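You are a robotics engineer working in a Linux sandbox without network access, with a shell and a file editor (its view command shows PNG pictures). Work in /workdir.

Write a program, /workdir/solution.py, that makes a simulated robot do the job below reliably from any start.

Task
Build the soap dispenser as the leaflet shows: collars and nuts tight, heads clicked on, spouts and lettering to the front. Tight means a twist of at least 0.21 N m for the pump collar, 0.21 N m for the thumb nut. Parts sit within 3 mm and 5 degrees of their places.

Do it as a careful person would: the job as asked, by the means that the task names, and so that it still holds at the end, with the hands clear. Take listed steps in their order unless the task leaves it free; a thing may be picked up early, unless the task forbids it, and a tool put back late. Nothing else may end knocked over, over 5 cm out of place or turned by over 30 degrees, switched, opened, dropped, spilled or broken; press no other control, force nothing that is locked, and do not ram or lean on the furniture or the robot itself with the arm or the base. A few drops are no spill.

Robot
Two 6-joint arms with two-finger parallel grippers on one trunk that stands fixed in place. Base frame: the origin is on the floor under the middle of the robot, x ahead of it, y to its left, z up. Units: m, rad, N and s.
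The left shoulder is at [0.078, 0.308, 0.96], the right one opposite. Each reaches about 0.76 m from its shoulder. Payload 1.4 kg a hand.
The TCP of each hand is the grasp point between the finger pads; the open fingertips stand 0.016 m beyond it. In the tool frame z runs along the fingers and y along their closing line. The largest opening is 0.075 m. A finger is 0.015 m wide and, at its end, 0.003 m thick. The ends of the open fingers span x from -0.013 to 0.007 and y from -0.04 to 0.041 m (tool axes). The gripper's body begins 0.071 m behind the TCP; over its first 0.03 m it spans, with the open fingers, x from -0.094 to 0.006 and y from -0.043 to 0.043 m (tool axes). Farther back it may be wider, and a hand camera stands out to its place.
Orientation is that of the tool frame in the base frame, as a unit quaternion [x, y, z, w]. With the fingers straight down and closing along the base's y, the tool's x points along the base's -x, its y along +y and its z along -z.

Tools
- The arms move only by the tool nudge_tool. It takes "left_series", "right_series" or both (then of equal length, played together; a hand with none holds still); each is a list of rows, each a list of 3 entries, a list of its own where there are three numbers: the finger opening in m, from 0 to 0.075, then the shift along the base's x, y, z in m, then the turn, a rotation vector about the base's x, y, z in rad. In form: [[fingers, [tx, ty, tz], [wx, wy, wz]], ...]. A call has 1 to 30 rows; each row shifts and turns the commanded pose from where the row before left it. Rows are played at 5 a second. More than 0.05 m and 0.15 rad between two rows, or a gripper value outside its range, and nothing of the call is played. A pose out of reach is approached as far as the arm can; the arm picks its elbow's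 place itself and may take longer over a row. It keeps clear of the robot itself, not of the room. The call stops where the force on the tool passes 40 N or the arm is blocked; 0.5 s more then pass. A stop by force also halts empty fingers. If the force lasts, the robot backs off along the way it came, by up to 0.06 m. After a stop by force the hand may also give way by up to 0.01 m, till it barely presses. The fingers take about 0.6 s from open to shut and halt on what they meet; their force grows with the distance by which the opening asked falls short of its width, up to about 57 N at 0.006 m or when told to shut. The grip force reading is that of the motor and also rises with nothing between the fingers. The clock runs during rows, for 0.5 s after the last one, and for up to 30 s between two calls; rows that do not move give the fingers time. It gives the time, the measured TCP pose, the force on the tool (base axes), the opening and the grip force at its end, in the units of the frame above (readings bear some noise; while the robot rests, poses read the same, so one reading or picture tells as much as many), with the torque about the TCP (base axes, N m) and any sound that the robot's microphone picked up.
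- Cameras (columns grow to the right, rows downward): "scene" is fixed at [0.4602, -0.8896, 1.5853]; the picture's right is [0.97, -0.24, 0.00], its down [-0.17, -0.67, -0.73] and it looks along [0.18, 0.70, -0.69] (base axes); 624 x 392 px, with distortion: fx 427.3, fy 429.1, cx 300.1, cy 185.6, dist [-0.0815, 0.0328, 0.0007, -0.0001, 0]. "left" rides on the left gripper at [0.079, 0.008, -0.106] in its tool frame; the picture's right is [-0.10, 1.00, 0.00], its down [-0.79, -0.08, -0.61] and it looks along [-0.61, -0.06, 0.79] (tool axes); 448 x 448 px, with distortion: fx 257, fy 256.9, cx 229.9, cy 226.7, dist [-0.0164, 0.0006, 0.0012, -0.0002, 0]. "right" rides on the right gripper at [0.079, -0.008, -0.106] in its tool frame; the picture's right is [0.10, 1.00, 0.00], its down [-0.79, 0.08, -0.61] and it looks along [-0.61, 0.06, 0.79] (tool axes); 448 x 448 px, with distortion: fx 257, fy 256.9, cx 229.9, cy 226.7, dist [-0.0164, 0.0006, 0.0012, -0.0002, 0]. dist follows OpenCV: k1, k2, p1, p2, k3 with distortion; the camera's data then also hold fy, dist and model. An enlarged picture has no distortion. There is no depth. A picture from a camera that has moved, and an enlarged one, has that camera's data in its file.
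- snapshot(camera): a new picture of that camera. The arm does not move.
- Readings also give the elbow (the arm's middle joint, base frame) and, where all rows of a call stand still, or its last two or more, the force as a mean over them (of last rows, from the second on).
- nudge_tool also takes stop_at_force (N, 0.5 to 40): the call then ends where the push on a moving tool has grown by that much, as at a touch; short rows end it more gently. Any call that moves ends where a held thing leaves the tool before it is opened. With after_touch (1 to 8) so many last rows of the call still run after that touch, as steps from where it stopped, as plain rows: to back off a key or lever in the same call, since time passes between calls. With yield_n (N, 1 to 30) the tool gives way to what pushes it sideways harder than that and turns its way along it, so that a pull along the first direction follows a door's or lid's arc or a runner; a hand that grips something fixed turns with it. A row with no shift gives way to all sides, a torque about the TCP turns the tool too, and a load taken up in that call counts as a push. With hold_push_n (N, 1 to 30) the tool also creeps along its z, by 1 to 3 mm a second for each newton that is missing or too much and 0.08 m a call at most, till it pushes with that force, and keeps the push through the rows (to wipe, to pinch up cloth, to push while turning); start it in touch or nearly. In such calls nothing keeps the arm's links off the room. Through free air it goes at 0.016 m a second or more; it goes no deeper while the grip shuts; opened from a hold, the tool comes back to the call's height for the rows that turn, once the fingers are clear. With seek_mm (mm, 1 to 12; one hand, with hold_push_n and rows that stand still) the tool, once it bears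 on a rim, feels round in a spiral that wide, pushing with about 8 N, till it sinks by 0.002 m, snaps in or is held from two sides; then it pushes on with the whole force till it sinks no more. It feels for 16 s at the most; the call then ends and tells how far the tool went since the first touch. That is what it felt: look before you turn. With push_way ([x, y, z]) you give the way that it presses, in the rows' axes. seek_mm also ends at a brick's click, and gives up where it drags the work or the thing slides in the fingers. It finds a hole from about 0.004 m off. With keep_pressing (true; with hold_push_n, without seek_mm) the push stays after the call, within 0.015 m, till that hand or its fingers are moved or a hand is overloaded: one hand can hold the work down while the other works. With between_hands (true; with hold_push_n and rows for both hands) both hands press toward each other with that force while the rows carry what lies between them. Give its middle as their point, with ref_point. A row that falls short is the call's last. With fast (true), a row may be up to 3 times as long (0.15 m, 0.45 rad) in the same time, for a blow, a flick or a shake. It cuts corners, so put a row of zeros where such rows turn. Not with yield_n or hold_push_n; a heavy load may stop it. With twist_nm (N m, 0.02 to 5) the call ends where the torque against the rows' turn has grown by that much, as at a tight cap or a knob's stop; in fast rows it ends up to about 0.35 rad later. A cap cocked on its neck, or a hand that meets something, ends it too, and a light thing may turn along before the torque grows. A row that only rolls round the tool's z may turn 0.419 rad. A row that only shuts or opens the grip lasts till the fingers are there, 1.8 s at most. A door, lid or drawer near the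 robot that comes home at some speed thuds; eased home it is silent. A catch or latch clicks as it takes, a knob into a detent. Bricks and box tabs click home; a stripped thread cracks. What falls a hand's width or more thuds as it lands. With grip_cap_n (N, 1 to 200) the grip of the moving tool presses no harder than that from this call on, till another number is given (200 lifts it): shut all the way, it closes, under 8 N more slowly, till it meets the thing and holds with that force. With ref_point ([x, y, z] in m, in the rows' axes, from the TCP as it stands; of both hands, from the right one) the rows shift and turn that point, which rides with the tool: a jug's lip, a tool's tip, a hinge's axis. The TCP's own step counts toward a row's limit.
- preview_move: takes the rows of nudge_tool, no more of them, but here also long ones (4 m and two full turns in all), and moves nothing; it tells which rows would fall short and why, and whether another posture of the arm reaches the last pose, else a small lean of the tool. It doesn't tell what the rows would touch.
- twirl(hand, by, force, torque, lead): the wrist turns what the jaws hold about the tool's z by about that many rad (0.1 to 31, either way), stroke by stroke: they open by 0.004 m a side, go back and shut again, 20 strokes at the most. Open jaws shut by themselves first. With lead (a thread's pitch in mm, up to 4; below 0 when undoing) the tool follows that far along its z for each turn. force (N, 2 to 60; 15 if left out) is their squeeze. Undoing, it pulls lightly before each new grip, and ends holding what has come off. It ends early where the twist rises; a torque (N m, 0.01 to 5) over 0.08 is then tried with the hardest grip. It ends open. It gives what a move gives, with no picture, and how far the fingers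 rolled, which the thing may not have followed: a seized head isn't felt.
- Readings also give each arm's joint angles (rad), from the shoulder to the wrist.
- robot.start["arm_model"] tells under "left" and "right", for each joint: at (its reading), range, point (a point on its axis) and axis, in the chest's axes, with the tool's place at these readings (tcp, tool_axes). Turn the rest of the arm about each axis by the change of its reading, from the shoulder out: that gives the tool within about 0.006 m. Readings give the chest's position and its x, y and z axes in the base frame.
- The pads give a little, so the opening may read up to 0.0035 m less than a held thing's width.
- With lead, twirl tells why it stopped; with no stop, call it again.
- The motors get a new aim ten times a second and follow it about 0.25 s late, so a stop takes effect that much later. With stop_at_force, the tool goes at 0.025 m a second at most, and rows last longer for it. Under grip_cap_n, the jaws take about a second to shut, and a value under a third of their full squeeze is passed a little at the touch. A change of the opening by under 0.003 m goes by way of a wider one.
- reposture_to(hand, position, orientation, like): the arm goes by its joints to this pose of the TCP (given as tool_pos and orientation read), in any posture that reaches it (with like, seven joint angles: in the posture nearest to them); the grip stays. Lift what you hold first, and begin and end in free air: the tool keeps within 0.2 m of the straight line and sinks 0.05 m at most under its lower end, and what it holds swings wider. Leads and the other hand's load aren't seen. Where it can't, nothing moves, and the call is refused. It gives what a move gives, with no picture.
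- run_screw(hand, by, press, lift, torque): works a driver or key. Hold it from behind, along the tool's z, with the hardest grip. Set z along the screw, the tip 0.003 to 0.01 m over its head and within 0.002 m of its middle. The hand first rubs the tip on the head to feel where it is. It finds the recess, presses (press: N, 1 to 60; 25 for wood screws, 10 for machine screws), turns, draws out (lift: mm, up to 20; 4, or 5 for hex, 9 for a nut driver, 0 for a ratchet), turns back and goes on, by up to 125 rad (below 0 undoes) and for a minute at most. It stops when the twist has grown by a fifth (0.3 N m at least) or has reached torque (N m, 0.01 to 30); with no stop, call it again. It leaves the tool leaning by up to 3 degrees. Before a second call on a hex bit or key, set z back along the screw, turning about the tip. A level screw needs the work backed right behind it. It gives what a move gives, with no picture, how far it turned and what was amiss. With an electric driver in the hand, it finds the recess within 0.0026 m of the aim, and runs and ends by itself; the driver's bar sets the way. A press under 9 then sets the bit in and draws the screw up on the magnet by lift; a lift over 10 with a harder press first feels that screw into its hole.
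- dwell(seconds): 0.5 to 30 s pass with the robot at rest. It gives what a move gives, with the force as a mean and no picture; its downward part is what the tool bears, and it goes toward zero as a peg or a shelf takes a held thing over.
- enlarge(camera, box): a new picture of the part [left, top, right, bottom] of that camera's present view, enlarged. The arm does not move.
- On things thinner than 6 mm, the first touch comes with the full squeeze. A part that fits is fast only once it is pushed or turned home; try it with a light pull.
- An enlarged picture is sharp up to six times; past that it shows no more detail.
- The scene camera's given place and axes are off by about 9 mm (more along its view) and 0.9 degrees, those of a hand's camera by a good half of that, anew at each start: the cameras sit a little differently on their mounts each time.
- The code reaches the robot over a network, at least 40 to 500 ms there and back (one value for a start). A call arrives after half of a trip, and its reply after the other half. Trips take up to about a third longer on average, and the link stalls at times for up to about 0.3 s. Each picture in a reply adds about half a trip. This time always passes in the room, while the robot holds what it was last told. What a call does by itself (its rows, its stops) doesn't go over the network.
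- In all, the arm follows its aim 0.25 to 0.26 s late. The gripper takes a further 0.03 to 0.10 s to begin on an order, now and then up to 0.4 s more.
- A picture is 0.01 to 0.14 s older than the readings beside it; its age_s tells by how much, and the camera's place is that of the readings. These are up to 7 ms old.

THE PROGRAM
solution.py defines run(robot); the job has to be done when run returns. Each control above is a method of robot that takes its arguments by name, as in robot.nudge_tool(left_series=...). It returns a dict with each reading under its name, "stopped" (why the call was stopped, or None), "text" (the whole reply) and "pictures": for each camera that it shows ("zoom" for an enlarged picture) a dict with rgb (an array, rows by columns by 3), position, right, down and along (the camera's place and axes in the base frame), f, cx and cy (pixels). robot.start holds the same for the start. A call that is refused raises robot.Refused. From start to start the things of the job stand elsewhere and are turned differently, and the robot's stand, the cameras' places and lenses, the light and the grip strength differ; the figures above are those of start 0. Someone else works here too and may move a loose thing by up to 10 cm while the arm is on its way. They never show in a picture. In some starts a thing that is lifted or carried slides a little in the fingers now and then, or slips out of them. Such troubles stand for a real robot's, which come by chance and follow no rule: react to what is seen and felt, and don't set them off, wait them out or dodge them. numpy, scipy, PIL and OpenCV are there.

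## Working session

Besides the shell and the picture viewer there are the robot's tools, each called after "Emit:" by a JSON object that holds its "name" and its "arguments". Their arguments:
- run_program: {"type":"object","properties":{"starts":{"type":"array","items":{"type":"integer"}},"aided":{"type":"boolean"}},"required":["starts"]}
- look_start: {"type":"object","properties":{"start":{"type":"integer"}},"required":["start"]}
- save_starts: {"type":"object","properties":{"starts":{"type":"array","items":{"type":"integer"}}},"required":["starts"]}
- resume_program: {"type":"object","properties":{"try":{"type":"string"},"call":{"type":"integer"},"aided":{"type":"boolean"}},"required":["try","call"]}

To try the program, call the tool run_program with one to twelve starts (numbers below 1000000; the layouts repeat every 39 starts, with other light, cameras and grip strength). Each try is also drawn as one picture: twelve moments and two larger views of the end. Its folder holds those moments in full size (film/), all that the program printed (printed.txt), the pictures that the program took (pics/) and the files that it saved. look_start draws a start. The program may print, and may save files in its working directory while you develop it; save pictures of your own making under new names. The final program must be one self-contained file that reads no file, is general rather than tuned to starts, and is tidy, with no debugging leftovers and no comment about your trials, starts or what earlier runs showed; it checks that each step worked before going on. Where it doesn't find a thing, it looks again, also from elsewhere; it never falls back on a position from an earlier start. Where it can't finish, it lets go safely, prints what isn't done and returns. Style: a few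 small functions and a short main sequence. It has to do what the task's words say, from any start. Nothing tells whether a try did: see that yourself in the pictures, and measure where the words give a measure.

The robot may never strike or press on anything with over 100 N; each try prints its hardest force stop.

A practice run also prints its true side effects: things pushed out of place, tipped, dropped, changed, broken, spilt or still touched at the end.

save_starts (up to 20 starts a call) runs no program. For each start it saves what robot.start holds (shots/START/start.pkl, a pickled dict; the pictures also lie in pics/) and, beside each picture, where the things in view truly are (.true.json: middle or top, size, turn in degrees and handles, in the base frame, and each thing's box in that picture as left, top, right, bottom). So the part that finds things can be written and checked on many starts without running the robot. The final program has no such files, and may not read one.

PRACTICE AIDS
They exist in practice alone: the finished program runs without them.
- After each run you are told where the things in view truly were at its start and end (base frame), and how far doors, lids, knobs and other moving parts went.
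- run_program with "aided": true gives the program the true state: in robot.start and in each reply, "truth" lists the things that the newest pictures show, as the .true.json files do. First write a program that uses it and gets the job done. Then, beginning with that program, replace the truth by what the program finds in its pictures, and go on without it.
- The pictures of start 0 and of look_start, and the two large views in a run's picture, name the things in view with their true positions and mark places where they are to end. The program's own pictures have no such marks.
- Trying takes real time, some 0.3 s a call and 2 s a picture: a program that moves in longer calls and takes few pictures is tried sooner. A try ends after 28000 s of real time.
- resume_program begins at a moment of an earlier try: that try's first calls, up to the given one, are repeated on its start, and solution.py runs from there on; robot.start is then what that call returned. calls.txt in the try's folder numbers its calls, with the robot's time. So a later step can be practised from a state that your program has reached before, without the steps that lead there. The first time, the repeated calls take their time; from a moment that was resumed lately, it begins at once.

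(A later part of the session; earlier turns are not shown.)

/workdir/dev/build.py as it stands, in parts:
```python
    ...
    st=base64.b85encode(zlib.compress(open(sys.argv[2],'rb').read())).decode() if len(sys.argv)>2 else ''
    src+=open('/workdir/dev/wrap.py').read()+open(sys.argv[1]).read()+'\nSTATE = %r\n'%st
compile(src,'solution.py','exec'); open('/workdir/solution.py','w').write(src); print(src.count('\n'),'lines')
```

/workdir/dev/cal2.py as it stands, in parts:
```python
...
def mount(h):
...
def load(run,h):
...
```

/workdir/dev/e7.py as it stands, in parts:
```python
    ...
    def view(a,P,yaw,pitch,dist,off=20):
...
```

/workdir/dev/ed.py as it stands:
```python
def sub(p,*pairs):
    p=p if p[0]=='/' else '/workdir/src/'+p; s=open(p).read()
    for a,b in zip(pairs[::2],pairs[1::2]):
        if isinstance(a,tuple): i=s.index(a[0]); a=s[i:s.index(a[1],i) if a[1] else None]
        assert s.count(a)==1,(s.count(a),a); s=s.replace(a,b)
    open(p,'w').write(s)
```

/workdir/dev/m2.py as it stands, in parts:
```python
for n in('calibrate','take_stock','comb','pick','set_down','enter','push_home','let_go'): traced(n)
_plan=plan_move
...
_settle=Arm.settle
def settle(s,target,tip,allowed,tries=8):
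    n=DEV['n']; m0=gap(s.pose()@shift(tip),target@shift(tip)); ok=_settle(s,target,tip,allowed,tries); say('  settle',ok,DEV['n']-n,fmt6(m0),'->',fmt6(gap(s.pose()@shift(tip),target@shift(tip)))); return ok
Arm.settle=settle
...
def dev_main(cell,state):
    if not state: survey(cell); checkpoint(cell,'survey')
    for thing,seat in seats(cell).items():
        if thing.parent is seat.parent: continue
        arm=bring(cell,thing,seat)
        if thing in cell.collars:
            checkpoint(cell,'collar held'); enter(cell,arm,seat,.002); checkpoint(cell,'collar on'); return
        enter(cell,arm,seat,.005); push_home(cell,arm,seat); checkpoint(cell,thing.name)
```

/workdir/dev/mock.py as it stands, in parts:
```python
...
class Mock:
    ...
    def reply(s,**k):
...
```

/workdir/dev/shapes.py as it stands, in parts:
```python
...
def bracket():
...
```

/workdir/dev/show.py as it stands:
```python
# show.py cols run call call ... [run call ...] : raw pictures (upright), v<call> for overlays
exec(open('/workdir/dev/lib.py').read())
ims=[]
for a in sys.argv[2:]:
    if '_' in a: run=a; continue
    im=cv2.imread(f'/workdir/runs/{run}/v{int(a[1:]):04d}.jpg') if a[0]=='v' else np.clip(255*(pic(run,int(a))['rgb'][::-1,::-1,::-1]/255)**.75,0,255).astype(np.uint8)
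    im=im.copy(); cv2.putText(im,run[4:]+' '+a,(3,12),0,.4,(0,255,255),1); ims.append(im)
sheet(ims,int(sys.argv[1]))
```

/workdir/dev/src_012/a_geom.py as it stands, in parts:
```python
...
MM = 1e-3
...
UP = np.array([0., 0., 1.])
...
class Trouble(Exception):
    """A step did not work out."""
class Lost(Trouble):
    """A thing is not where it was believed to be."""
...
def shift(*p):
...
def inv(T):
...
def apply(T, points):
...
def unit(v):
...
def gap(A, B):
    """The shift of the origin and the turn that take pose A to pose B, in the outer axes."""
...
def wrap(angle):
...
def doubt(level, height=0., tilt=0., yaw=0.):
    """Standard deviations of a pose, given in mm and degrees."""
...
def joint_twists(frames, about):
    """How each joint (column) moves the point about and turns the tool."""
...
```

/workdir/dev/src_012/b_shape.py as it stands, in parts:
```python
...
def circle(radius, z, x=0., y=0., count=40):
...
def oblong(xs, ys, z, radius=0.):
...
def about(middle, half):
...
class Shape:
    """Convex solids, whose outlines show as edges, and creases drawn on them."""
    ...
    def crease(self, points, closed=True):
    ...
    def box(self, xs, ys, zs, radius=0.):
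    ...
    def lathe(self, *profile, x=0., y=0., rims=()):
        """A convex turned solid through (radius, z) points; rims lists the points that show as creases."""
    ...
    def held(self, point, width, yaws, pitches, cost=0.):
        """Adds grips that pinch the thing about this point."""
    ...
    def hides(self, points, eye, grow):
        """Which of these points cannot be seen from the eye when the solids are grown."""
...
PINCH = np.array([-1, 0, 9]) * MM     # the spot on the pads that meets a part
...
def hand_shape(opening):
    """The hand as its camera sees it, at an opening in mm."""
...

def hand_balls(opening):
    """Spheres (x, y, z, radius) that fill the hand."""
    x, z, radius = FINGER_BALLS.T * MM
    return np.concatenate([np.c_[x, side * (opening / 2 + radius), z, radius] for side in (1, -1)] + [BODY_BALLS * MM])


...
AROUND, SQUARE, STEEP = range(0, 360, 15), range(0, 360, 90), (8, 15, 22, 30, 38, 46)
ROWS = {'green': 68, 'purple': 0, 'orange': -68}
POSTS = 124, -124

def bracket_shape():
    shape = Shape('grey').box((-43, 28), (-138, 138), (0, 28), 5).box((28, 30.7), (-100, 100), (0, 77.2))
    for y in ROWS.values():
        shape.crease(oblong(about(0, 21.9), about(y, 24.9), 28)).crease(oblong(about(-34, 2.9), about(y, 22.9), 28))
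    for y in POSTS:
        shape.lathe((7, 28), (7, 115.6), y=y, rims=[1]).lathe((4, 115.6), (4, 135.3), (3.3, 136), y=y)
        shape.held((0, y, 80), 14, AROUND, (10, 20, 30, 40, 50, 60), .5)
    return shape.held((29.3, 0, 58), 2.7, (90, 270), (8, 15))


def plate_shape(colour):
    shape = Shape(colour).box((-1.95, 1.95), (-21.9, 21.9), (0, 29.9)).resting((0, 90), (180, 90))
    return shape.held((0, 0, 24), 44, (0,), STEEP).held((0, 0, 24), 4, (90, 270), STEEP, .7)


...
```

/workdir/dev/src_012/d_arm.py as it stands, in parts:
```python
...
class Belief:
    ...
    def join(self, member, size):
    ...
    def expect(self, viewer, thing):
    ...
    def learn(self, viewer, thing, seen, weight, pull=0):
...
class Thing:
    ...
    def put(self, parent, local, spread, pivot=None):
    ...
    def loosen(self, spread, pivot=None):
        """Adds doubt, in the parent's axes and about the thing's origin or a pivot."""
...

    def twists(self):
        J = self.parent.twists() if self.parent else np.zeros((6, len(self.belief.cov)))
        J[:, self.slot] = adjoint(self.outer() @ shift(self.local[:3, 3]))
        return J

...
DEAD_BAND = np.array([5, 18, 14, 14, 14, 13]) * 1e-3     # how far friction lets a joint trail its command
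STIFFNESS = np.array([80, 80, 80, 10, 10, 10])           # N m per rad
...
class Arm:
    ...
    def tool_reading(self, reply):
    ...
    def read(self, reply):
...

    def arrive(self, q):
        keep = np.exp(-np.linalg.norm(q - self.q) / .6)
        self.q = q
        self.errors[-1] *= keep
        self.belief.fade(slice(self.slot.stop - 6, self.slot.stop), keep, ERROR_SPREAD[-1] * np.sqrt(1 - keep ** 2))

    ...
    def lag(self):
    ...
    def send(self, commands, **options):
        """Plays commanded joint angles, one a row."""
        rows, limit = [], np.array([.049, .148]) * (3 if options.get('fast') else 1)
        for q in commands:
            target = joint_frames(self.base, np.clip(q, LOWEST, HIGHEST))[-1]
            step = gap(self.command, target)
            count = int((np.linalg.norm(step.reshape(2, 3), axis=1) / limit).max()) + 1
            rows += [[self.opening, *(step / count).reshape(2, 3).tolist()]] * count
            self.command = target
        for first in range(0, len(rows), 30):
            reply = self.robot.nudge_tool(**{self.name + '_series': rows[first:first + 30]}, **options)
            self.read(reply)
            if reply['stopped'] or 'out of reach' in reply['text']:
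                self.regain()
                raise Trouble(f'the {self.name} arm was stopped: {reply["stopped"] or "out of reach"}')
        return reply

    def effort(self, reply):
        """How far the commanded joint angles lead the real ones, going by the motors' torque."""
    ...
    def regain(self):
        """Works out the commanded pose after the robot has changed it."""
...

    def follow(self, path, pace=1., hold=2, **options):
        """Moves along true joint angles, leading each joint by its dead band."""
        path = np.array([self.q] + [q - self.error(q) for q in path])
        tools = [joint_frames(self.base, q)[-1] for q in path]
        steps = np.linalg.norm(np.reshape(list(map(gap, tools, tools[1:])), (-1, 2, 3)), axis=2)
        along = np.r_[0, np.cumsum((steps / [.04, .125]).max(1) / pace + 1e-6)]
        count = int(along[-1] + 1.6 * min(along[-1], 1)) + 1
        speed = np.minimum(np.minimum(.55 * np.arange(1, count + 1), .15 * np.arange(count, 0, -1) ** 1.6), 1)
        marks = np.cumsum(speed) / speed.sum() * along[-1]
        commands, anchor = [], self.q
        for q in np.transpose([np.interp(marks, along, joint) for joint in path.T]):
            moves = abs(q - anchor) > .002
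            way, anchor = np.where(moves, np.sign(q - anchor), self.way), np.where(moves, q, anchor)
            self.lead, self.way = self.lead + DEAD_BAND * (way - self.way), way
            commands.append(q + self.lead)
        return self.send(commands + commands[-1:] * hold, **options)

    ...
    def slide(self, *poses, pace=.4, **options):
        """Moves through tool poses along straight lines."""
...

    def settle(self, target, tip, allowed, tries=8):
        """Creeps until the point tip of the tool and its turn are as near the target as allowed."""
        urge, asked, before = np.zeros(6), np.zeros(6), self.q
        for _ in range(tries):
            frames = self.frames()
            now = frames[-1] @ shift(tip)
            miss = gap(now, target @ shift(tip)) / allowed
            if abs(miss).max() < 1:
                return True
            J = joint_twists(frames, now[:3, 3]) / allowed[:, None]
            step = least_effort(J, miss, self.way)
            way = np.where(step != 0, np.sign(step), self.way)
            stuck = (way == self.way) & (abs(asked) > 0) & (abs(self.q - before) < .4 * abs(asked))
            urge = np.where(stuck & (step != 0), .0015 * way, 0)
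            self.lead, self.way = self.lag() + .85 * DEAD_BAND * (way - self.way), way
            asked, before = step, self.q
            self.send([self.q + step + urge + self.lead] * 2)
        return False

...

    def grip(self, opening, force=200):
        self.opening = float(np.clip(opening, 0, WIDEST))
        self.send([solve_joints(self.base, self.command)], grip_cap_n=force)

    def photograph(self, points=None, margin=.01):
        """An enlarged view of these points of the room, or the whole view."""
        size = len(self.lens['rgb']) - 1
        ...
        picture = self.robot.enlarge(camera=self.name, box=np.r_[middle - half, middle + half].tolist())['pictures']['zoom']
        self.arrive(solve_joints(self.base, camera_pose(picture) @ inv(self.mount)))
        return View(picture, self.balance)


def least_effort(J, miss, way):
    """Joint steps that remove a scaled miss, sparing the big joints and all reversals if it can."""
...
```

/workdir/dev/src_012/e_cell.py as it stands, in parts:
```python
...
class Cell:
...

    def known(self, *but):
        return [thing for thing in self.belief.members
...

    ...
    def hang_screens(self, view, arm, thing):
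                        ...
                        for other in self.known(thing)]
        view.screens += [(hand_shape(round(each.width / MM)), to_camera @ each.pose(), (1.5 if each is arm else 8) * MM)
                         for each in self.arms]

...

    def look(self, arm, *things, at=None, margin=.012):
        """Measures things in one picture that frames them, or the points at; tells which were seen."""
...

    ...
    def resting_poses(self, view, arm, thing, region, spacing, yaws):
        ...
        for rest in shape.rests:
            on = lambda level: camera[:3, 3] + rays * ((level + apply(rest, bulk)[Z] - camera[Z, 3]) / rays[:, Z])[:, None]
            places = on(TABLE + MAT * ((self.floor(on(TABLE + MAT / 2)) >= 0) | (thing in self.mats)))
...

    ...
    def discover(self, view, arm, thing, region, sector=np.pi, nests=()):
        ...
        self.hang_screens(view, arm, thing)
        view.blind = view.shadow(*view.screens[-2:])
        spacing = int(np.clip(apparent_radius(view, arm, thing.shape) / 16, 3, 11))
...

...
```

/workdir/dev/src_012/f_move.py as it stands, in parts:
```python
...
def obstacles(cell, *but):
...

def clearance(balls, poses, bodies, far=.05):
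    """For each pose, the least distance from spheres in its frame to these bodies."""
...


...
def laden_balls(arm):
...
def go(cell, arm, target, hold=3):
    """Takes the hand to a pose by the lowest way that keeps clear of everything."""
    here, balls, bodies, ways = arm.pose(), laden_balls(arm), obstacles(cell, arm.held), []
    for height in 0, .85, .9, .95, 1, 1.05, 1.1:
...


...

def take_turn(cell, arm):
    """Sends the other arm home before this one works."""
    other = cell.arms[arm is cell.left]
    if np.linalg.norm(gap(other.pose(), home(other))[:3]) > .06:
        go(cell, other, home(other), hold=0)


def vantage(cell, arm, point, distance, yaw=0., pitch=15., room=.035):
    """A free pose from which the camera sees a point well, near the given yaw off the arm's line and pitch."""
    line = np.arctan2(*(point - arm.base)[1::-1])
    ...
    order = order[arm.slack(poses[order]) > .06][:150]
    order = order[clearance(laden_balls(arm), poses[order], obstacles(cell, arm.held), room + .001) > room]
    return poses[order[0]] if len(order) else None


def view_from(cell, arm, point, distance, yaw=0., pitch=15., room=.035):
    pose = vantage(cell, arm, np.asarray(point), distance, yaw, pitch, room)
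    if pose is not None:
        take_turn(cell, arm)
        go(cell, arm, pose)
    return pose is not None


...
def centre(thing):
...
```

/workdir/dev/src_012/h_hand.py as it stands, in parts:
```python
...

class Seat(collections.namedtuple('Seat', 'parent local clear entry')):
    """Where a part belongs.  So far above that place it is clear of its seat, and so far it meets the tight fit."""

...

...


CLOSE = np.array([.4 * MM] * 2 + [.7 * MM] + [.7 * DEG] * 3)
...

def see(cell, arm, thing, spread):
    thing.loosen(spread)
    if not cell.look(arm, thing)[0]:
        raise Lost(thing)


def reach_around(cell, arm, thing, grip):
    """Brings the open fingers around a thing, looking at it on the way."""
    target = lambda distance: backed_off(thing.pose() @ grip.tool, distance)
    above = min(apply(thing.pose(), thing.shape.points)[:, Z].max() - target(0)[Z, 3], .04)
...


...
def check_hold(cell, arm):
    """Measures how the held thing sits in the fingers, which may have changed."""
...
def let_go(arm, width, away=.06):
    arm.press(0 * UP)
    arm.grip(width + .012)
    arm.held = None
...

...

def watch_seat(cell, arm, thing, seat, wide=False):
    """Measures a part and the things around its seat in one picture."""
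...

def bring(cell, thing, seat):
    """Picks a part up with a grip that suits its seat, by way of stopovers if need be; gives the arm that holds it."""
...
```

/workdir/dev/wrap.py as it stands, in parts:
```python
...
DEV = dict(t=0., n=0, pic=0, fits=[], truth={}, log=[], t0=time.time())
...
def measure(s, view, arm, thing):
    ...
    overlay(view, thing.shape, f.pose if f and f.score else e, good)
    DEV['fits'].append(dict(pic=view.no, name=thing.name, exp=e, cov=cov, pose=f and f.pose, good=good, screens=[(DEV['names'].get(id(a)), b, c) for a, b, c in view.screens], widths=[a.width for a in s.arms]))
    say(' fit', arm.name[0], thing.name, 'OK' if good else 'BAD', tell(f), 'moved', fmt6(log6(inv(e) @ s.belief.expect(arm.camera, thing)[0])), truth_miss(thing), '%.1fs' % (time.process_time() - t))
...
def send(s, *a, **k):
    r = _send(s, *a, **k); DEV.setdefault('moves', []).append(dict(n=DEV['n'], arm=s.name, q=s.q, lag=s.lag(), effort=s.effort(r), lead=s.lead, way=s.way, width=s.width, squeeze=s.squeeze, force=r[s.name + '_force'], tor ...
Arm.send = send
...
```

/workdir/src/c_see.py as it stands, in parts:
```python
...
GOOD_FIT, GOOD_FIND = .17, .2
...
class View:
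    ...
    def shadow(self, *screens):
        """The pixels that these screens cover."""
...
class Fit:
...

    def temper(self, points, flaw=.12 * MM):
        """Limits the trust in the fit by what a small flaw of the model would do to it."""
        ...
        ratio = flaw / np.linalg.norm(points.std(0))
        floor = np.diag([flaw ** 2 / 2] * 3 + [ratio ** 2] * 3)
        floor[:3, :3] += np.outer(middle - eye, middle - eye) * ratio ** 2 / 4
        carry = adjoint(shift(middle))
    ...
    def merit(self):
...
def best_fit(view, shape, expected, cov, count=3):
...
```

View /workdir/dev/w.png

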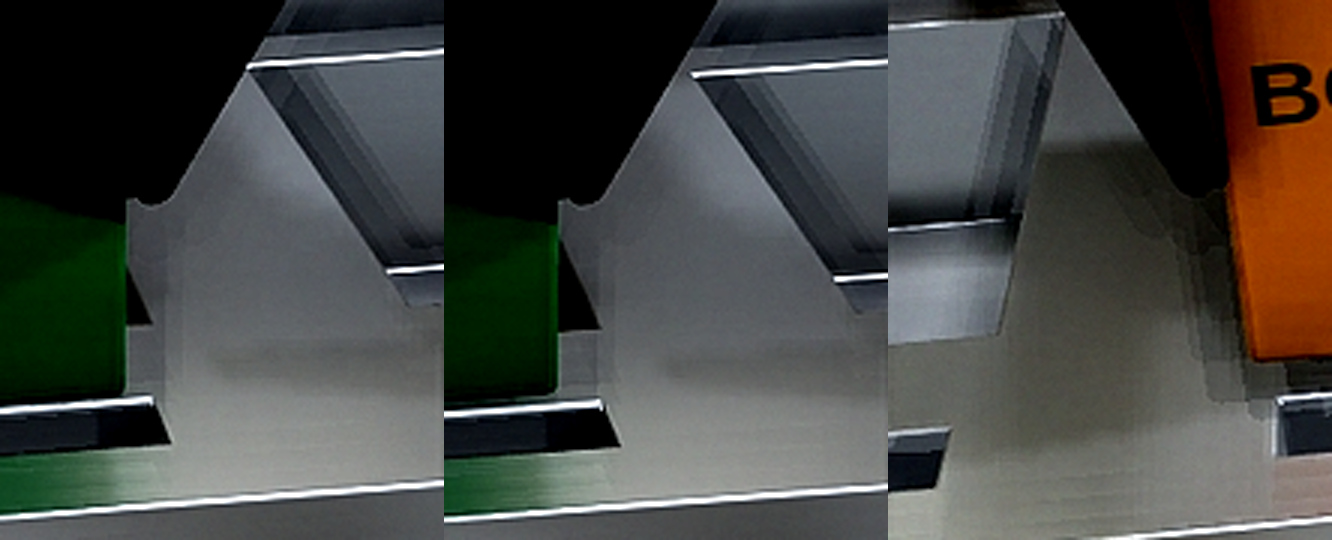

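```bash
cd /workdir; python3 - <<'E'
exec(open('dev/ed.py').read())
sub('b_shape.py',("def bracket_shape","def plate_shape"),'''def bracket_shape():
    shape = Shape('grey').box((-43, 28), (-138, 138), (0, 26), 5).box((28, 30.9), (-100, 100), (0, 74.3))
    for y in ROWS.values():
        shape.crease(oblong(about(0, 21.7), about(y, 24.8), 26)).crease(oblong(about(-34, 2.65), about(y, 22.9), 26))
    for y in POSTS:
        shape.lathe((7, 26), (7, 113.8), y=y, rims=[1]).lathe((3.8, 113.8), (3.8, 135.3), (3.1, 136), y=y)
        shape.crease(circle(3.5, 28, 59.7, np.sign(y) * 34, 16)[:, ::-1])
        shape.held((0, y, 80), 14, AROUND, (10, 20, 30, 40, 50, 60), .5)
    return shape.held((29.4, 0, 56), 3, (90, 270), (8, 15))


''')
E
python3 - <<'E'
import pickle,numpy as np
np.set_printoptions(precision=1,suppress=True,linewidth=200)
for run in ('012_start10','012_start15','012_start18'):
  M=pickle.load(open(f'/workdir/runs/{run}/moves.pkl','rb'))
  for arm in 'left','right':
    m=[x for x in M if x['arm']==arm and x['n']<100]
    L=np.array([x['lag'] for x in m])*1e3; W=np.array([x['way'] for x in m])
    print(run,arm,len(m),' '.join('J%d +%.1f(%.1f) %.1f(%.1f)'%(j+1,np.median(L[W[:,j]>0,j]),L[W[:,j]>0,j].std(),np.median(L[W[:,j]<0,j]),L[W[:,j]<0,j].std()) for j in range(6)))
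M=[x for x in pickle.load(open(f'/workdir/runs/012_start10/moves.pkl','rb')) if x['arm']=='left' and 85<x['n']<118]
for a,b in zip(M,M[1:]): print(b['n'],'dq',(b['q']-a['q'])*1e3,'lag',b['lag']*1e3,b['way'].astype(int))
E
```

```text
012_start10 left 29 J1 +6.9(2.5) -7.8(3.0) J2 +20.0(3.8) -18.1(6.6) J3 +16.7(3.8) -16.6(5.7) J4 +14.9(4.3) -19.2(4.3) J5 +10.6(3.4) -9.4(3.6) J6 +13.9(2.8) -12.6(5.7)
012_start10 right 25 J1 +4.4(1.9) -7.4(1.7) J2 +20.4(4.6) -18.3(7.7) J3 +9.3(5.2) -20.6(4.4) J4 +16.6(3.7) -13.3(3.4) J5 +13.5(1.9) -11.2(2.9) J6 +13.4(2.7) -13.1(3.4)
012_start15 left 23 J1 +7.9(4.3) -10.8(4.5) J2 +17.7(4.6) -16.0(5.4) J3 +15.9(5.3) -23.1(8.1) J4 +13.1(5.4) -13.5(5.9) J5 +10.4(4.2) -12.5(4.2) J6 +12.7(4.9) -11.6(3.9)
012_start15 right 21 J1 +3.6(3.1) -6.1(3.8) J2 +16.6(6.1) -20.4(8.2) J3 +17.2(5.5) -18.7(6.3) J4 +15.9(4.0) -18.1(7.1) J5 +12.2(1.8) -11.9(3.5) J6 +12.4(4.0) -10.5(3.6)
012_start18 left 25 J1 +7.3(2.0) -6.5(2.4) J2 +19.4(8.3) -14.3(5.0) J3 +14.0(3.4) -18.0(9.1) J4 +15.6(3.3) -16.3(5.1) J5 +15.2(4.0) -13.3(3.3) J6 +9.8(4.0) -10.4(5.2)
012_start18 right 28 J1 +4.3(2.1) -6.6(2.2) J2 +20.4(5.2) -18.4(6.3) J3 +13.2(4.0) -20.8(4.8) J4 +13.9(3.9) -14.8(7.6) J5 +13.3(3.3) -12.4(2.4) J6 +12.3(4.6) -9.8(2.5)
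89 dq [   4.5   75.1   64.9 -172.1  -12.3   -7.7] lag [  4.6  18.6  16.1 -25.2 -13.1 -14.7] [ 1  1  1 -1 -1 -1]
91 dq [  1.9  10.    0.4 -18.3  -6.5  -6.5] lag [  5.7  17.6  18.3 -28.3  -6.6 -12.1] [ 1  1  1 -1 -1 -1]
92 dq [ -0.8  -0.5   6.9 -13.2  12.6   2. ] lag [  6.5  20.8  11.5 -18.8  12.  -14.1] [ 1  1  1 -1  1 -1]
93 dq [-0.5  0.9 -1.3  0.   8.4  0.5] lag [  7.   20.   12.7 -18.9   3.6 -14.7] [ 1  1  1 -1  1 -1]
94 dq [  1.  -45.5 -18.3  61.6   5.3  -2.3] lag [  4.7 -24.2 -17.9  16.   11.9  -9.9] [ 1 -1 -1  1  1 -1]
96 dq [-1043.    459.9  -921.3   593.7   247.2   724. ] lag [ -3.3  18.2  21.8 -19.8  18.5  17.7] [-1  1  1 -1  1  1]
99 dq [ -9.   13.1  28.6 -45.4  -4.8  11.4] lag [ -8.1  23.3  18.4 -23.1 -10.   13.9] [-1  1  1 -1 -1  1]
101 dq [ -2.4   7.1   5.  -17.7   0.8  -0.8] lag [ -7.7  28.   13.4 -16.1 -10.8  -7.8] [-1  1  1 -1 -1 -1]
102 dq [-1.2  1.8  0.9 -2.4  2.8 -1.3] lag [ -6.5  30.2  12.5 -13.7 -13.6 -14.5] [-1  1  1 -1 -1 -1]
103 dq [ 3.6 -2.5  5.5 -4.1 -4.4 -5. ] lag [-0.8 34.1  7.  17.6 -9.3 -9.5] [ 1  1  1  1 -1 -1]
104 dq [ 1.7  0.3 -0.8  1.6  0.8 -1.7] lag [  1.5  34.9   7.8  19.5 -10.   -7.8] [ 1  1  1  1 -1 -1]
105 dq [ 0.3  0.5 -0.9  1.6  4.   7.5] lag [ 1.2 37.3  8.7 21.1 16.  12.9] [1 1 1 1 1 1]
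106 dq [-0.6  1.7 -2.6  2.7  1.9  2.5] lag [ 1.8 38.4 11.3 20.8 17.3 13. ] [1 1 1 1 1 1]
107 dq [ 0.5 -1.2  2.1 -2.5 -1.5 -0.4] lag [ 2.6 39.6  9.2 26.2 -5.3 14.3] [ 1  1  1  1 -1  1]
108 dq [-0.1  2.6 -3.9  2.8  1.4  0.1] lag [  2.7  38.1  13.2  25.7  -6.6 -11.2] [ 1  1  1  1 -1 -1]
110 dq [ 0.4 -0.  -0.3  0.3 -0.1 -0.4] lag [  2.2  39.3  13.5  28.3  -6.5 -10.7] [ 1  1  1  1 -1 -1]
111 dq [-0.9  1.4 -1.6  1.9  1.6  0.9] lag [  3.2  42.   15.1  28.8  -8.2 -13.1] [ 1  1  1  1 -1 -1]
112 dq [ 0.7 -1.9  3.6 -3.4  0.8 -3.1] lag [  2.4  45.9  11.5  34.2  15.7 -11.7] [ 1  1  1  1  1 -1]
113 dq [ 0.5 -1.   1.9 -1.  -0.2 -0.5] lag [  1.9  49.    9.5  37.4  15.8 -11.2] [ 1  1  1  1  1 -1]
114 dq [-0.6  1.5 -2.9  2.9 -1.2  1.1] lag [  2.6  49.6  12.4  36.   -8.7 -12.3] [ 1  1  1  1 -1 -1]
115 dq [ 0.2  0.3 -0.5  0.2 -0.1 -0.2] lag [  2.4  51.3  12.9  37.1  -8.7 -12.1] [ 1  1  1  1 -1 -1]
116 dq [ 0.8  4.7 -8.9  8.1 -2.2 -2. ] lag [  1.6  50.1  21.8  32.1  -7.  -10.2] [ 1  1  1  1 -1 -1]
117 dq [-0.3  0.2 -0.3  0.2  0.1  0.3] lag [  1.9  51.5  22.1  33.1  -7.1 -10.4] [ 1  1  1  1 -1 -1]
```

```bash
cd /workdir; tail -32 runs/012_start18/log.txt | grep -v '^  ' | cut -c1-190 | tail -14; grep -E 'discover.*(refill|bracket|plate).*sc' runs/012_start15/log.txt | cut -c1-130; n=$(grep 'BAD' runs/012_start18/log.txt | tail -1 | awk '{print substr($2,2)}'); python3 dev/show.py 2 012_start18 v$((n-2)) v$n
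```

```text
 242.1 c100  discover r nut 2 none   0.0s
 245.7 c102  discover r nut 2 sc 0.63 tint 1.00 n 35 sur 0.1 (284.4 -401.1 758.0 | 0.0 -0.0 -0.3)  0.1s
 249.7 c104  discover r nut 2 sc 0.51 tint 0.88 n 229 sur 5.3 (285.8 -400.2 759.9 | -0.4 -0.2 -3.3)  0.2s
 249.7 c104 CHECKPOINT survey
 249.7 c104 plan orange plate left w44 z24 yaw -1 pitch 46 slack 0.24 -> yaw -3 pitch 46 slack 0.44 final 0.0s
 249.7 c104 pick left orange plate 
 256.3 c107  fit l orange plate OK sc 0.63 tint 0.00 n 333 sur 2.8 moved (1.17 0.64 -0.57 | -0.08 -2.44 -0.38) truth [ 5.  -1.6  0.4] tilt 0 0.4s
 259.2 c109  fit l orange plate BAD sc 0.53 tint 0.00 n 336 sur 36.6 moved (0.00 0.00 0.00 | 0.00 0.00 0.00) truth [ 5.  -1.6  0.4] tilt 0 0.2s
 259.2 c109 TROUBLE in pick lost sight of the orange plate
 259.2 c109 Traceback (most recent call last):
<run_path>.Lost: lost sight of the orange plate

 259.2 c109 CHECKPOINT end
  90.1 c49  discover r bracket sc 0.45 tint 0.99 n 661 sur 4.6 (439.8 60.7 751.6 | 0.8 0.2 14.3) truth [-10.7   7.    0. ] tilt 0 
 102.3 c51  discover r bracket sc 0.46 tint 0.99 n 924 sur 4.8 (440.6 60.4 750.6 | 1.0 0.2 14.3) truth [-6.5  5.6  0. ] tilt 0 4.4
 119.4 c58  discover l green plate sc 0.35 tint 1.00 n 49 sur 0.1 (430.6 368.2 757.9 | 0.4 0.1 -0.9) truth [ 3.  -6.8 -0.1] tilt 0
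 119.4 c58  discover l purple plate sc 0.41 tint 1.00 n 53 sur 0.1 (429.0 278.3 757.5 | 0.3 -0.0 -0.9) truth [ 1.4 -6.8 -0.6] tilt
 119.4 c58  discover l orange plate sc 0.50 tint 1.00 n 49 sur 0.1 (432.3 458.0 758.3 | 0.3 0.1 -0.6) truth [ 4.5 -6.8  0.3] tilt 
 122.7 c60  discover l green refill sc 0.40 tint 1.00 n 93 sur 1.5 (529.4 489.5 756.7 | 0.4 0.4 72.8) truth [ 5.4 -9.9  0. ] tilt 
 130.8 c62  discover l green refill sc 0.48 tint 1.00 n 201 sur 6.5 (530.2 488.4 754.9 | 0.9 0.6 72.8) truth [  3.8 -10.4   0. ] t
 138.8 c64  discover l purple refill sc 0.45 tint 1.00 n 102 sur 0.7 (298.1 458.9 749.6 | -0.0 0.4 0.2) truth [ 5.4 -3.5  0. ] til
 138.8 c64  discover l orange refill sc 0.43 tint 1.00 n 90 sur 0.6 (327.6 118.9 749.2 | 0.2 0.1 88.0) truth [-1.1 -6.   0. ] tilt
 150.3 c66  discover l purple refill sc 0.55 tint 1.00 n 216 sur 4.4 (299.6 460.5 749.9 | 0.4 0.8 -0.0) truth [ 6.9 -3.4  0. ] til
 158.8 c68  discover l orange refill sc 0.52 tint 0.98 n 219 sur 2.4 (326.8 117.3 749.2 | 0.3 0.5 88.7) truth [-1.2 -7.2  0. ] til
```

View /workdir/dev/v.png

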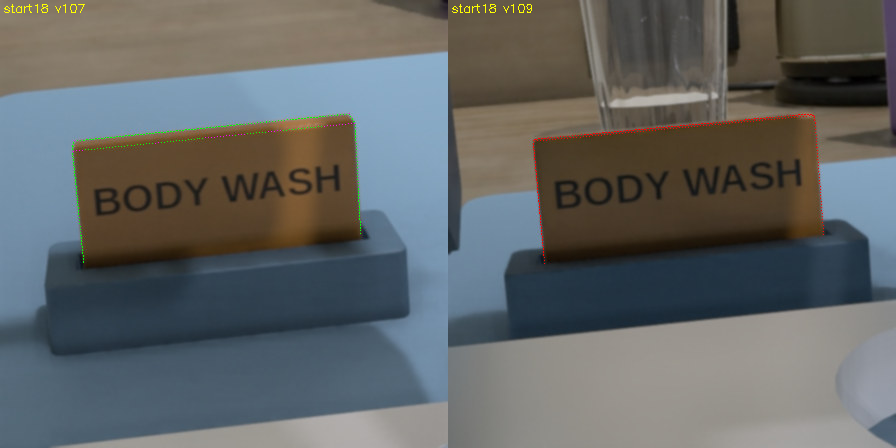

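```bash
cd /workdir; python3 - <<'E'
exec(open('dev/ed.py').read())
sub('b_shape.py',"def hand_balls(opening):",'''WRIST_SHAPE = Shape().box((-95, 10), (-46, 46), (-115, -71)).box((-85, 0), (-42, 42), (-270, -115)).box(
    (0, 112), (-30, 30), (-145, -90))
FOREARM_SHAPE = Shape().box((-40, 285), (-45, 45), (-40, 100))


def hand_balls(opening):''')
sub('d_arm.py',
'''    def twists(self):
        J = np.zeros((6, len(self.belief.cov)))
        J[:, self.slot] = np.tile(''','''    def bodies(self):
        frames = self.frames()
        return [(FOREARM_SHAPE, frames[2]), (WRIST_SHAPE, frames[-1]), (hand_shape(round(self.width / MM)), frames[-1])]

    def twists(self):
        J = np.zeros((6, len(self.belief.cov)))
        J[:, self.slot] = np.tile(''',
'''    def arrive(self, q):
        keep = np.exp(-np.linalg.norm(q - self.q) / .6)
''','''    def arrive(self, q, jolt=0.):
        keep = np.exp(-np.linalg.norm(q - self.q) / .6 - jolt)
''',
"inv(self.mount)))\n        return View","inv(self.mount)), .03)\n        return View",
("                self.regain()\n","    def follow"),'''                self.command = self.tool_reading(reply)
                raise Trouble(f'the {self.name} arm was stopped: {reply["stopped"] or "out of reach"}')
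        return reply

''',
("    def settle(","    def grip("),'''    def settle(self, target, tip, allowed, tries=8, stride=.02):
        """Creeps until the point tip of the tool and its turn are as near the target as allowed.

        It sinks by no more than stride at a time, and gives up where it comes to stand on something.
        """
        asked, before, owed = np.zeros(6), self.q, 0
        for _ in range(tries):
            frames = self.frames()
            now = frames[-1] @ shift(tip)
            miss = gap(now, target @ shift(tip))
            if (abs(miss) < allowed).all():
                return True
            miss[Z] = max(miss[Z], -stride)
            step = least_effort(joint_twists(frames, now[:3, 3]) / allowed[:, None], miss / allowed, self.way)
            way = np.where(step != 0, np.sign(step), self.way)
            stuck = (way == self.way) & (abs(asked) > 0) & (abs(self.q - before) < .4 * abs(asked))
            urge = np.where(stuck & (step != 0), .0015 * way, 0)
            self.lead, self.way = self.lag() + .85 * DEAD_BAND * (way - self.way), way
            asked, before = step, self.q
            self.send([self.q + step + urge + self.lead] * 2)
            owed = max(owed + apply(self.pose(), tip)[Z] - now[Z, 3] - miss[Z] - .3 * MM, 0)
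            if owed > 3 * MM + min(stride, 4 * MM):
                self.press(.5)
                break
        return False

    def press(self, force):
        """Bears straight down with a force on what the held thing touches; no force eases off."""
        frames = self.frames()
        lead = -force * joint_twists(frames, apply(frames[-1], PINCH))[Z] / STIFFNESS
        lead[1:3] += DEAD_BAND[1:3] * np.sign(lead[1:3])
        self.send(self.q + np.linspace(self.lag(), lead, 3)[[1, 2, 2]])
        self.lead, self.way = self.lag(), np.where(abs(lead) > DEAD_BAND / 2, np.sign(lead), 0)

''')
sub('e_cell.py',
("        view.screens += [(hand_shape","    def look"),'''        view.screens += [(shape, to_camera @ pose, 8 * MM) for shape, pose in self.other(arm).bodies()]
        view.screens += [(arm.bodies()[-1][0], to_camera @ arm.pose(), 1.5 * MM)]

    def measure(self, view, arm, thing):
        """Fits a thing near where it is believed to be, and learns from the fit if it is good."""
        self.hang_screens(view, arm, thing)
        fit = best_fit(view, thing.shape, *self.belief.expect(arm.camera, thing))
        good = fit is not None and fit.count >= 25 and (fit.merit() > GOOD_FIT or fit.score > .42) and fit.surprise < 45
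        if good:
            self.belief.learn(arm.camera, thing, fit.pose, fit.weight, fit.pull)
        return good

''',
"    def known(self, *but):",'''    def other(self, arm):
        return self.arms[arm is self.left]

    def known(self, *but):''',
"view.shadow(*view.screens[-2:])","view.shadow(*view.screens[-4:])",
"(1.5 if each","(1.5 if each") if 0 else None
E
python3 - <<'E'
exec(open('/workdir/dev/ed.py').read())
sub('e_cell.py',
("        view.screens += [(hand_shape","    def look"),'''        view.screens += [(shape, to_camera @ pose, 4 * MM) for shape, pose in self.other(arm).bodies()]
        view.screens += [(arm.bodies()[-1][0], to_camera @ arm.pose(), 1.5 * MM)]

    def measure(self, view, arm, thing):
        """Fits a thing near where it is believed to be, and learns from the fit if it is good."""
        self.hang_screens(view, arm, thing)
        fit = best_fit(view, thing.shape, *self.belief.expect(arm.camera, thing))
        good = fit is not None and fit.count >= 25 and (fit.merit() > GOOD_FIT or fit.score > .42) and fit.surprise < 45
        if good:
            self.belief.learn(arm.camera, thing, fit.pose, fit.weight, fit.pull)
        return good

''',
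"    def known(self, *but):",'''    def other(self, arm):
        return self.arms[arm is self.left]

    def known(self, *but):''',
"view.shadow(*view.screens[-2:])","view.shadow(*view.screens[-4:])")
sub('c_see.py',"flaw=.12 * MM","flaw=.2 * MM","ratio ** 2 / 4","ratio ** 2")
sub('f_move.py',
"def clearance(",'''def surroundings(cell, arm):
    return obstacles(cell, arm.held) + cell.other(arm).bodies()


def clearance(''',
"laden_balls(arm), obstacles(cell, arm.held), []","laden_balls(arm), surroundings(cell, arm), []",
"other = cell.arms[arm is cell.left]","other = cell.other(arm)",
"pitch=15., room=.035):\n    \"\"\"A free","pitch=15., room=.035, drawback=lambda eye: 0):\n    \"\"\"A free",
("    order = order[clearance(","def view_from"),'''    order = order[clearance(laden_balls(arm), poses[order], surroundings(cell, arm), room + .001) > room]
    least, best = np.inf, None
    for k in itertools.takewhile(lambda k: costs[k] < least, order):
        cost = costs[k] + drawback(apply(poses[k], arm.mount[:3, 3]))
        if cost < least:
            least, best = cost, poses[k]
    return best


''',
"[:150]","[:300]",
'''    pose = vantage(cell, arm, np.asarray(point), distance, yaw, pitch, room)
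    if pose is not None:
        take_turn(cell, arm)
''','''    take_turn(cell, arm)
    pose = vantage(cell, arm, np.asarray(point), distance, yaw, pitch, room)
    if pose is not None:
''')
sub('h_hand.py',
("def see(","def reach_around"),'''def see(cell, arm, thing, spread):
    for more in 0, doubt(4, 2, 1, 4):
        thing.loosen(spread + more)
        if cell.look(arm, thing)[0]:
            return
    raise Lost(thing)


''',
"arm.press(0 * UP)\n    arm.grip","arm.press(0)\n    arm.grip",
("def watch_seat(","def bring("),'''def post_observer(cell, arm, points):
    """Brings the other camera to where it sees these points across this one's line of sight; gives all viewers."""
    other, middle, bodies = cell.other(arm), points.mean(0), obstacles(cell, arm.held) + arm.bodies()
    sight = unit(middle - arm.camera.pose()[:3, 3])

    def drawback(eye):
        hidden = [shape.hides(apply(inv(pose), points), apply(inv(pose), eye), 0) for shape, pose in bodies]
        return 16 * np.any(hidden, 0).mean() + 12 * (unit(middle - eye) @ sight) ** 2

    pose = vantage(cell, other, middle, .26, -20 * other.side, 20, .04, drawback)
    if pose is None:
        return [arm]
    go(cell, other, pose)
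    return [other, arm]


def around_mouth(thing, seat, reach):
    """Points of a part that is about to go into its seat, within reach of the rim."""
    points = apply(seat.pose() @ shift((seat.entry + .003) * UP), thing.shape.cloud)
    return points[abs(points[:, Z] - seat.pose()[Z, 3] - seat.mouth) < reach]


def watch_seat(cell, viewers, thing, seat, wide=False):
    """Measures a part and the things around its seat, in one picture for each viewer."""
    points = around_mouth(thing, seat, .09)
    near = [other for other in cell.known(thing, *cell.mats)
            if other.parent not in (None, *cell.mats) and np.linalg.norm(centre(other) - points.mean(0)) < .07]
    things = list(dict.fromkeys([cell.bracket] * wide + [seat.parent, *near, thing]))
    points = np.concatenate([points, *(apply(each.pose(), each.shape.points) for each in (cell.bracket, thing) * wide)])
    cell.bracket.loosen(doubt(.5, .05, .05, .2))
    seen = [dict(zip(things, cell.look(arm, *things, at=points, margin=.025))) for arm in viewers]
    return any(each[thing] and each[seat.parent] for each in seen)


def enter(cell, arm, seat, depth, force=4):
    """Lines the held part up over its seat and eases it in by depth; tries around that place if it meets the rim."""
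    thing = arm.held
    target = lambda height, aside=(0, 0): seat.pose() @ shift(*aside, height) @ inv(thing.local)
    tip = lambda: apply(thing.local, (seat.mouth - seat.entry) * UP)
    go(cell, arm, target(seat.clear + .018))
    check_hold(cell, arm)
    viewers = post_observer(cell, arm, around_mouth(thing, seat, .018)[::2])
    watch_seat(cell, viewers, thing, seat, wide=True)
    if seat.clear > seat.entry:
        arm.settle(target(seat.clear + .006), thing.local[:3, 3], 2 * CLOSE, 4)
    for aside in np.r_[np.zeros((2, 3)), circle(1.2 * MM, 0, count=6), circle(2.4 * MM, 0, count=9)][:, :2]:
        arm.lead = DEAD_BAND * arm.way
        arm.slide(target(seat.entry + .008, aside), pace=.2)
        for height in .005, .003, .003, .003:
            watch_seat(cell, viewers, thing, seat)
            aim = target(seat.entry + height, aside)
            if height < .004 and np.linalg.norm((apply(aim, tip()) - apply(arm.pose(), tip()))[:2]) < .7 * MM:
                break
            arm.settle(aim, tip(), CLOSE * [1, 1, 2, 1, 1, 1])
        arm.settle(target(seat.entry - depth, aside), tip(), CLOSE * [1.5, 1.5, 1, 2, 2, 2], 12, .002)
        if seat.height(thing) > seat.entry - depth / 2:
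            arm.press(force)
            cell.bracket.loosen(doubt(1.5, .05, .05, .5))
            watch_seat(cell, viewers, thing, seat)
        if seat.height(thing) < seat.entry - depth / 2:
            return viewers
    raise Trouble(f'the {thing.name} does not go into its seat')


def push_home(cell, arm, seat, viewers):
    """Sinks the held part to the bottom of its seat and lets go of it there."""
    thing = arm.held
    for force in 3, 5, 8:
        arm.settle(shift(-(seat.height(thing) + .001) * UP) @ arm.pose(), PINCH, 2 * CLOSE, 14, .004)
        cell.bracket.loosen(doubt(1, .05, .05, .3))
        watch_seat(cell, viewers, thing, seat)
        if seat.height(thing) < .002:
            break
        arm.press(force)
    else:
        raise Trouble(f'the {thing.name} sticks {seat.height(thing) / MM:.0f} mm above its seat')
    thing.put(seat.parent, seat.local, doubt(.5, .8, .6, 1))
    let_go(arm, arm.width + .002)
    watch_seat(cell, viewers, thing, seat)


''',
"'parent local clear entry')):\n    \"\"\"Where a part belongs.  So far above that place it is clear of its seat, and so far it meets the tight fit.\"\"\"",
"'parent local entry clear mouth')):\n    \"\"\"Where a part belongs, how far above that it meets the tight fit and is clear of all, and how high that fit lies.\"\"\"",
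("    on = lambda",None),'''    def on(parent, x, y, z, entry, clear=0, mouth=0):
        return Seat(parent, shift(x * MM, y * MM, z * MM), entry * MM, (clear or entry) * MM, (mouth or entry) * MM)

    plan = {plate: on(cell.bracket, -34, y, 13, 13) for plate, y in zip(cell.plates[::-1], sorted(ROWS.values()))}
    plan |= {refill: on(cell.bracket, 0, y, 4, 22) for refill, y in zip(cell.refills[::-1], sorted(ROWS.values()))}
    plan |= {insert: on(refill, 0, 0, 11, 36, 113, 113) for insert, refill in zip(cell.inserts, cell.refills)}
    plan |= {collar: on(refill, 0, 0, 111, 15, 39) for collar, refill in zip(cell.collars, cell.refills)}
    plan[cell.bar] = on(cell.bracket, 0, 0, 113.8, 22.2, 41)
    plan |= {nut: on(cell.bracket, 0, y, 121.8, 14.2) for nut, y in zip(cell.nuts, POSTS)}
    return plan | {head: on(insert, 0, 0, 130.8, 8.2) for head, insert in zip(cell.heads, cell.inserts)}
''')
sub('/workdir/dev/wrap.py',"effort=s.effort(r), ","",
"screens=[(DEV['names'].get(id(a)), b, c) for a, b, c in view.screens], widths=[a.width for a in s.arms]","screens=[(DEV['names'].get(id(a)), b, c) for a, b, c in view.screens[:-4] + [view.screens[-2], view.screens[-1]]], widths=[s.other(arm).width, arm.width]",
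"    DEV['fits'].append(","    DEV['fits'].append(")
sub('/workdir/dev/m2.py',"def settle(s,target,tip,allowed,tries=8):","def settle(s,target,tip,allowed,*a):","_settle(s,target,tip,allowed,tries)","_settle(s,target,tip,allowed,*a)",
"enter(cell,arm,seat,.005); push_home(cell,arm,seat);","push_home(cell,arm,seat,enter(cell,arm,seat,.005));",
"'push_home',","'push_home','post_observer',")
E
grep -n "def settle" -A3 src/d_arm.py | head; grep -n "def bodies" src/d_arm.py; python3 dev/build.py dev/m2.py && time python3 dev/mock.py 10 && grep -cE 'BAD' dev/mock10/log.txt; grep -E 'TROUBLE|MOCK|Error' dev/mock10/log.txt | cut -c1-150; tail -3 dev/mock10/log.txt
```

```text
200:    def settle(self, target, tip, allowed, tries=8, stride=.02):
201-        """Creeps until the point tip of the tool and its turn are as near the target as allowed.
202-
203-        It sinks by no more than stride at a time, and gives up where it comes to stand on something.
133:    def bodies(self):
1700 lines
t 684 calls 487 real 185
13
 175.2 c116 MOCK released plate orange (-34.1 -68.0 12.7 | 0.5 0.5 0.0) world (358.3 -134.6 762.7 | 0.5 0.5 -16.0)
 229.6 c153 MOCK released plate purple (-33.8 0.1 12.8 | 0.3 -7.3 0.3) world (377.3 -69.2 762.8 | -0.7 -7.3 -15.7)
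 282.4 c189 MOCK released plate green (-34.2 67.9 12.8 | 0.4 0.6 0.4) world (395.7 -3.9 762.8 | 0.5 0.5 -15.6)
 339.2 c230 MOCK released refill orange (-1.2 -66.9 3.5 | 2.1 -2.0 179.9) world (390.1 -142.6 753.5 | 1.6 -2.1 163.9)
 397.6 c273 MOCK released refill purple (-1.3 2.6 2.7 | 1.3 1.5 -0.5) world (409.3 -75.8 752.7 | 1.5 1.3 -16.5)
 446.6 c312 MOCK released refill green (-1.2 68.9 3.0 | -3.1 1.2 -179.9) world (427.6 -12.1 753.0 | 2.7 -1.5 164.0)
 512.0 c361 MOCK released insert (-0.5 62.9 13.3 | -0.5 3.4 44.5) world (426.6 -18.1 763.3 | -0.1 3.4 28.5)
 575.2 c408 MOCK released insert (-2.4 -3.5 12.7 | 0.6 3.4 59.0) world (406.5 -81.4 762.7 | 1.0 3.2 43.0)
 640.8 c457 MOCK released insert (-4.6 -70.6 13.7 | 0.9 3.6 44.5) world (385.9 -145.2 763.7 | 1.4 3.3 28.5)
 683.6 c487   settle True 4 (-0.01 0.37 -7.28 | 0.23 -0.41 0.03) -> (-0.03 -0.01 -0.10 | 0.39 -0.78 -0.01)
 683.6 c487 CHECKPOINT collar on
 683.6 c487 CHECKPOINT end
real	3m6.609s
user	3m57.280s
sys	0m0.946s
```

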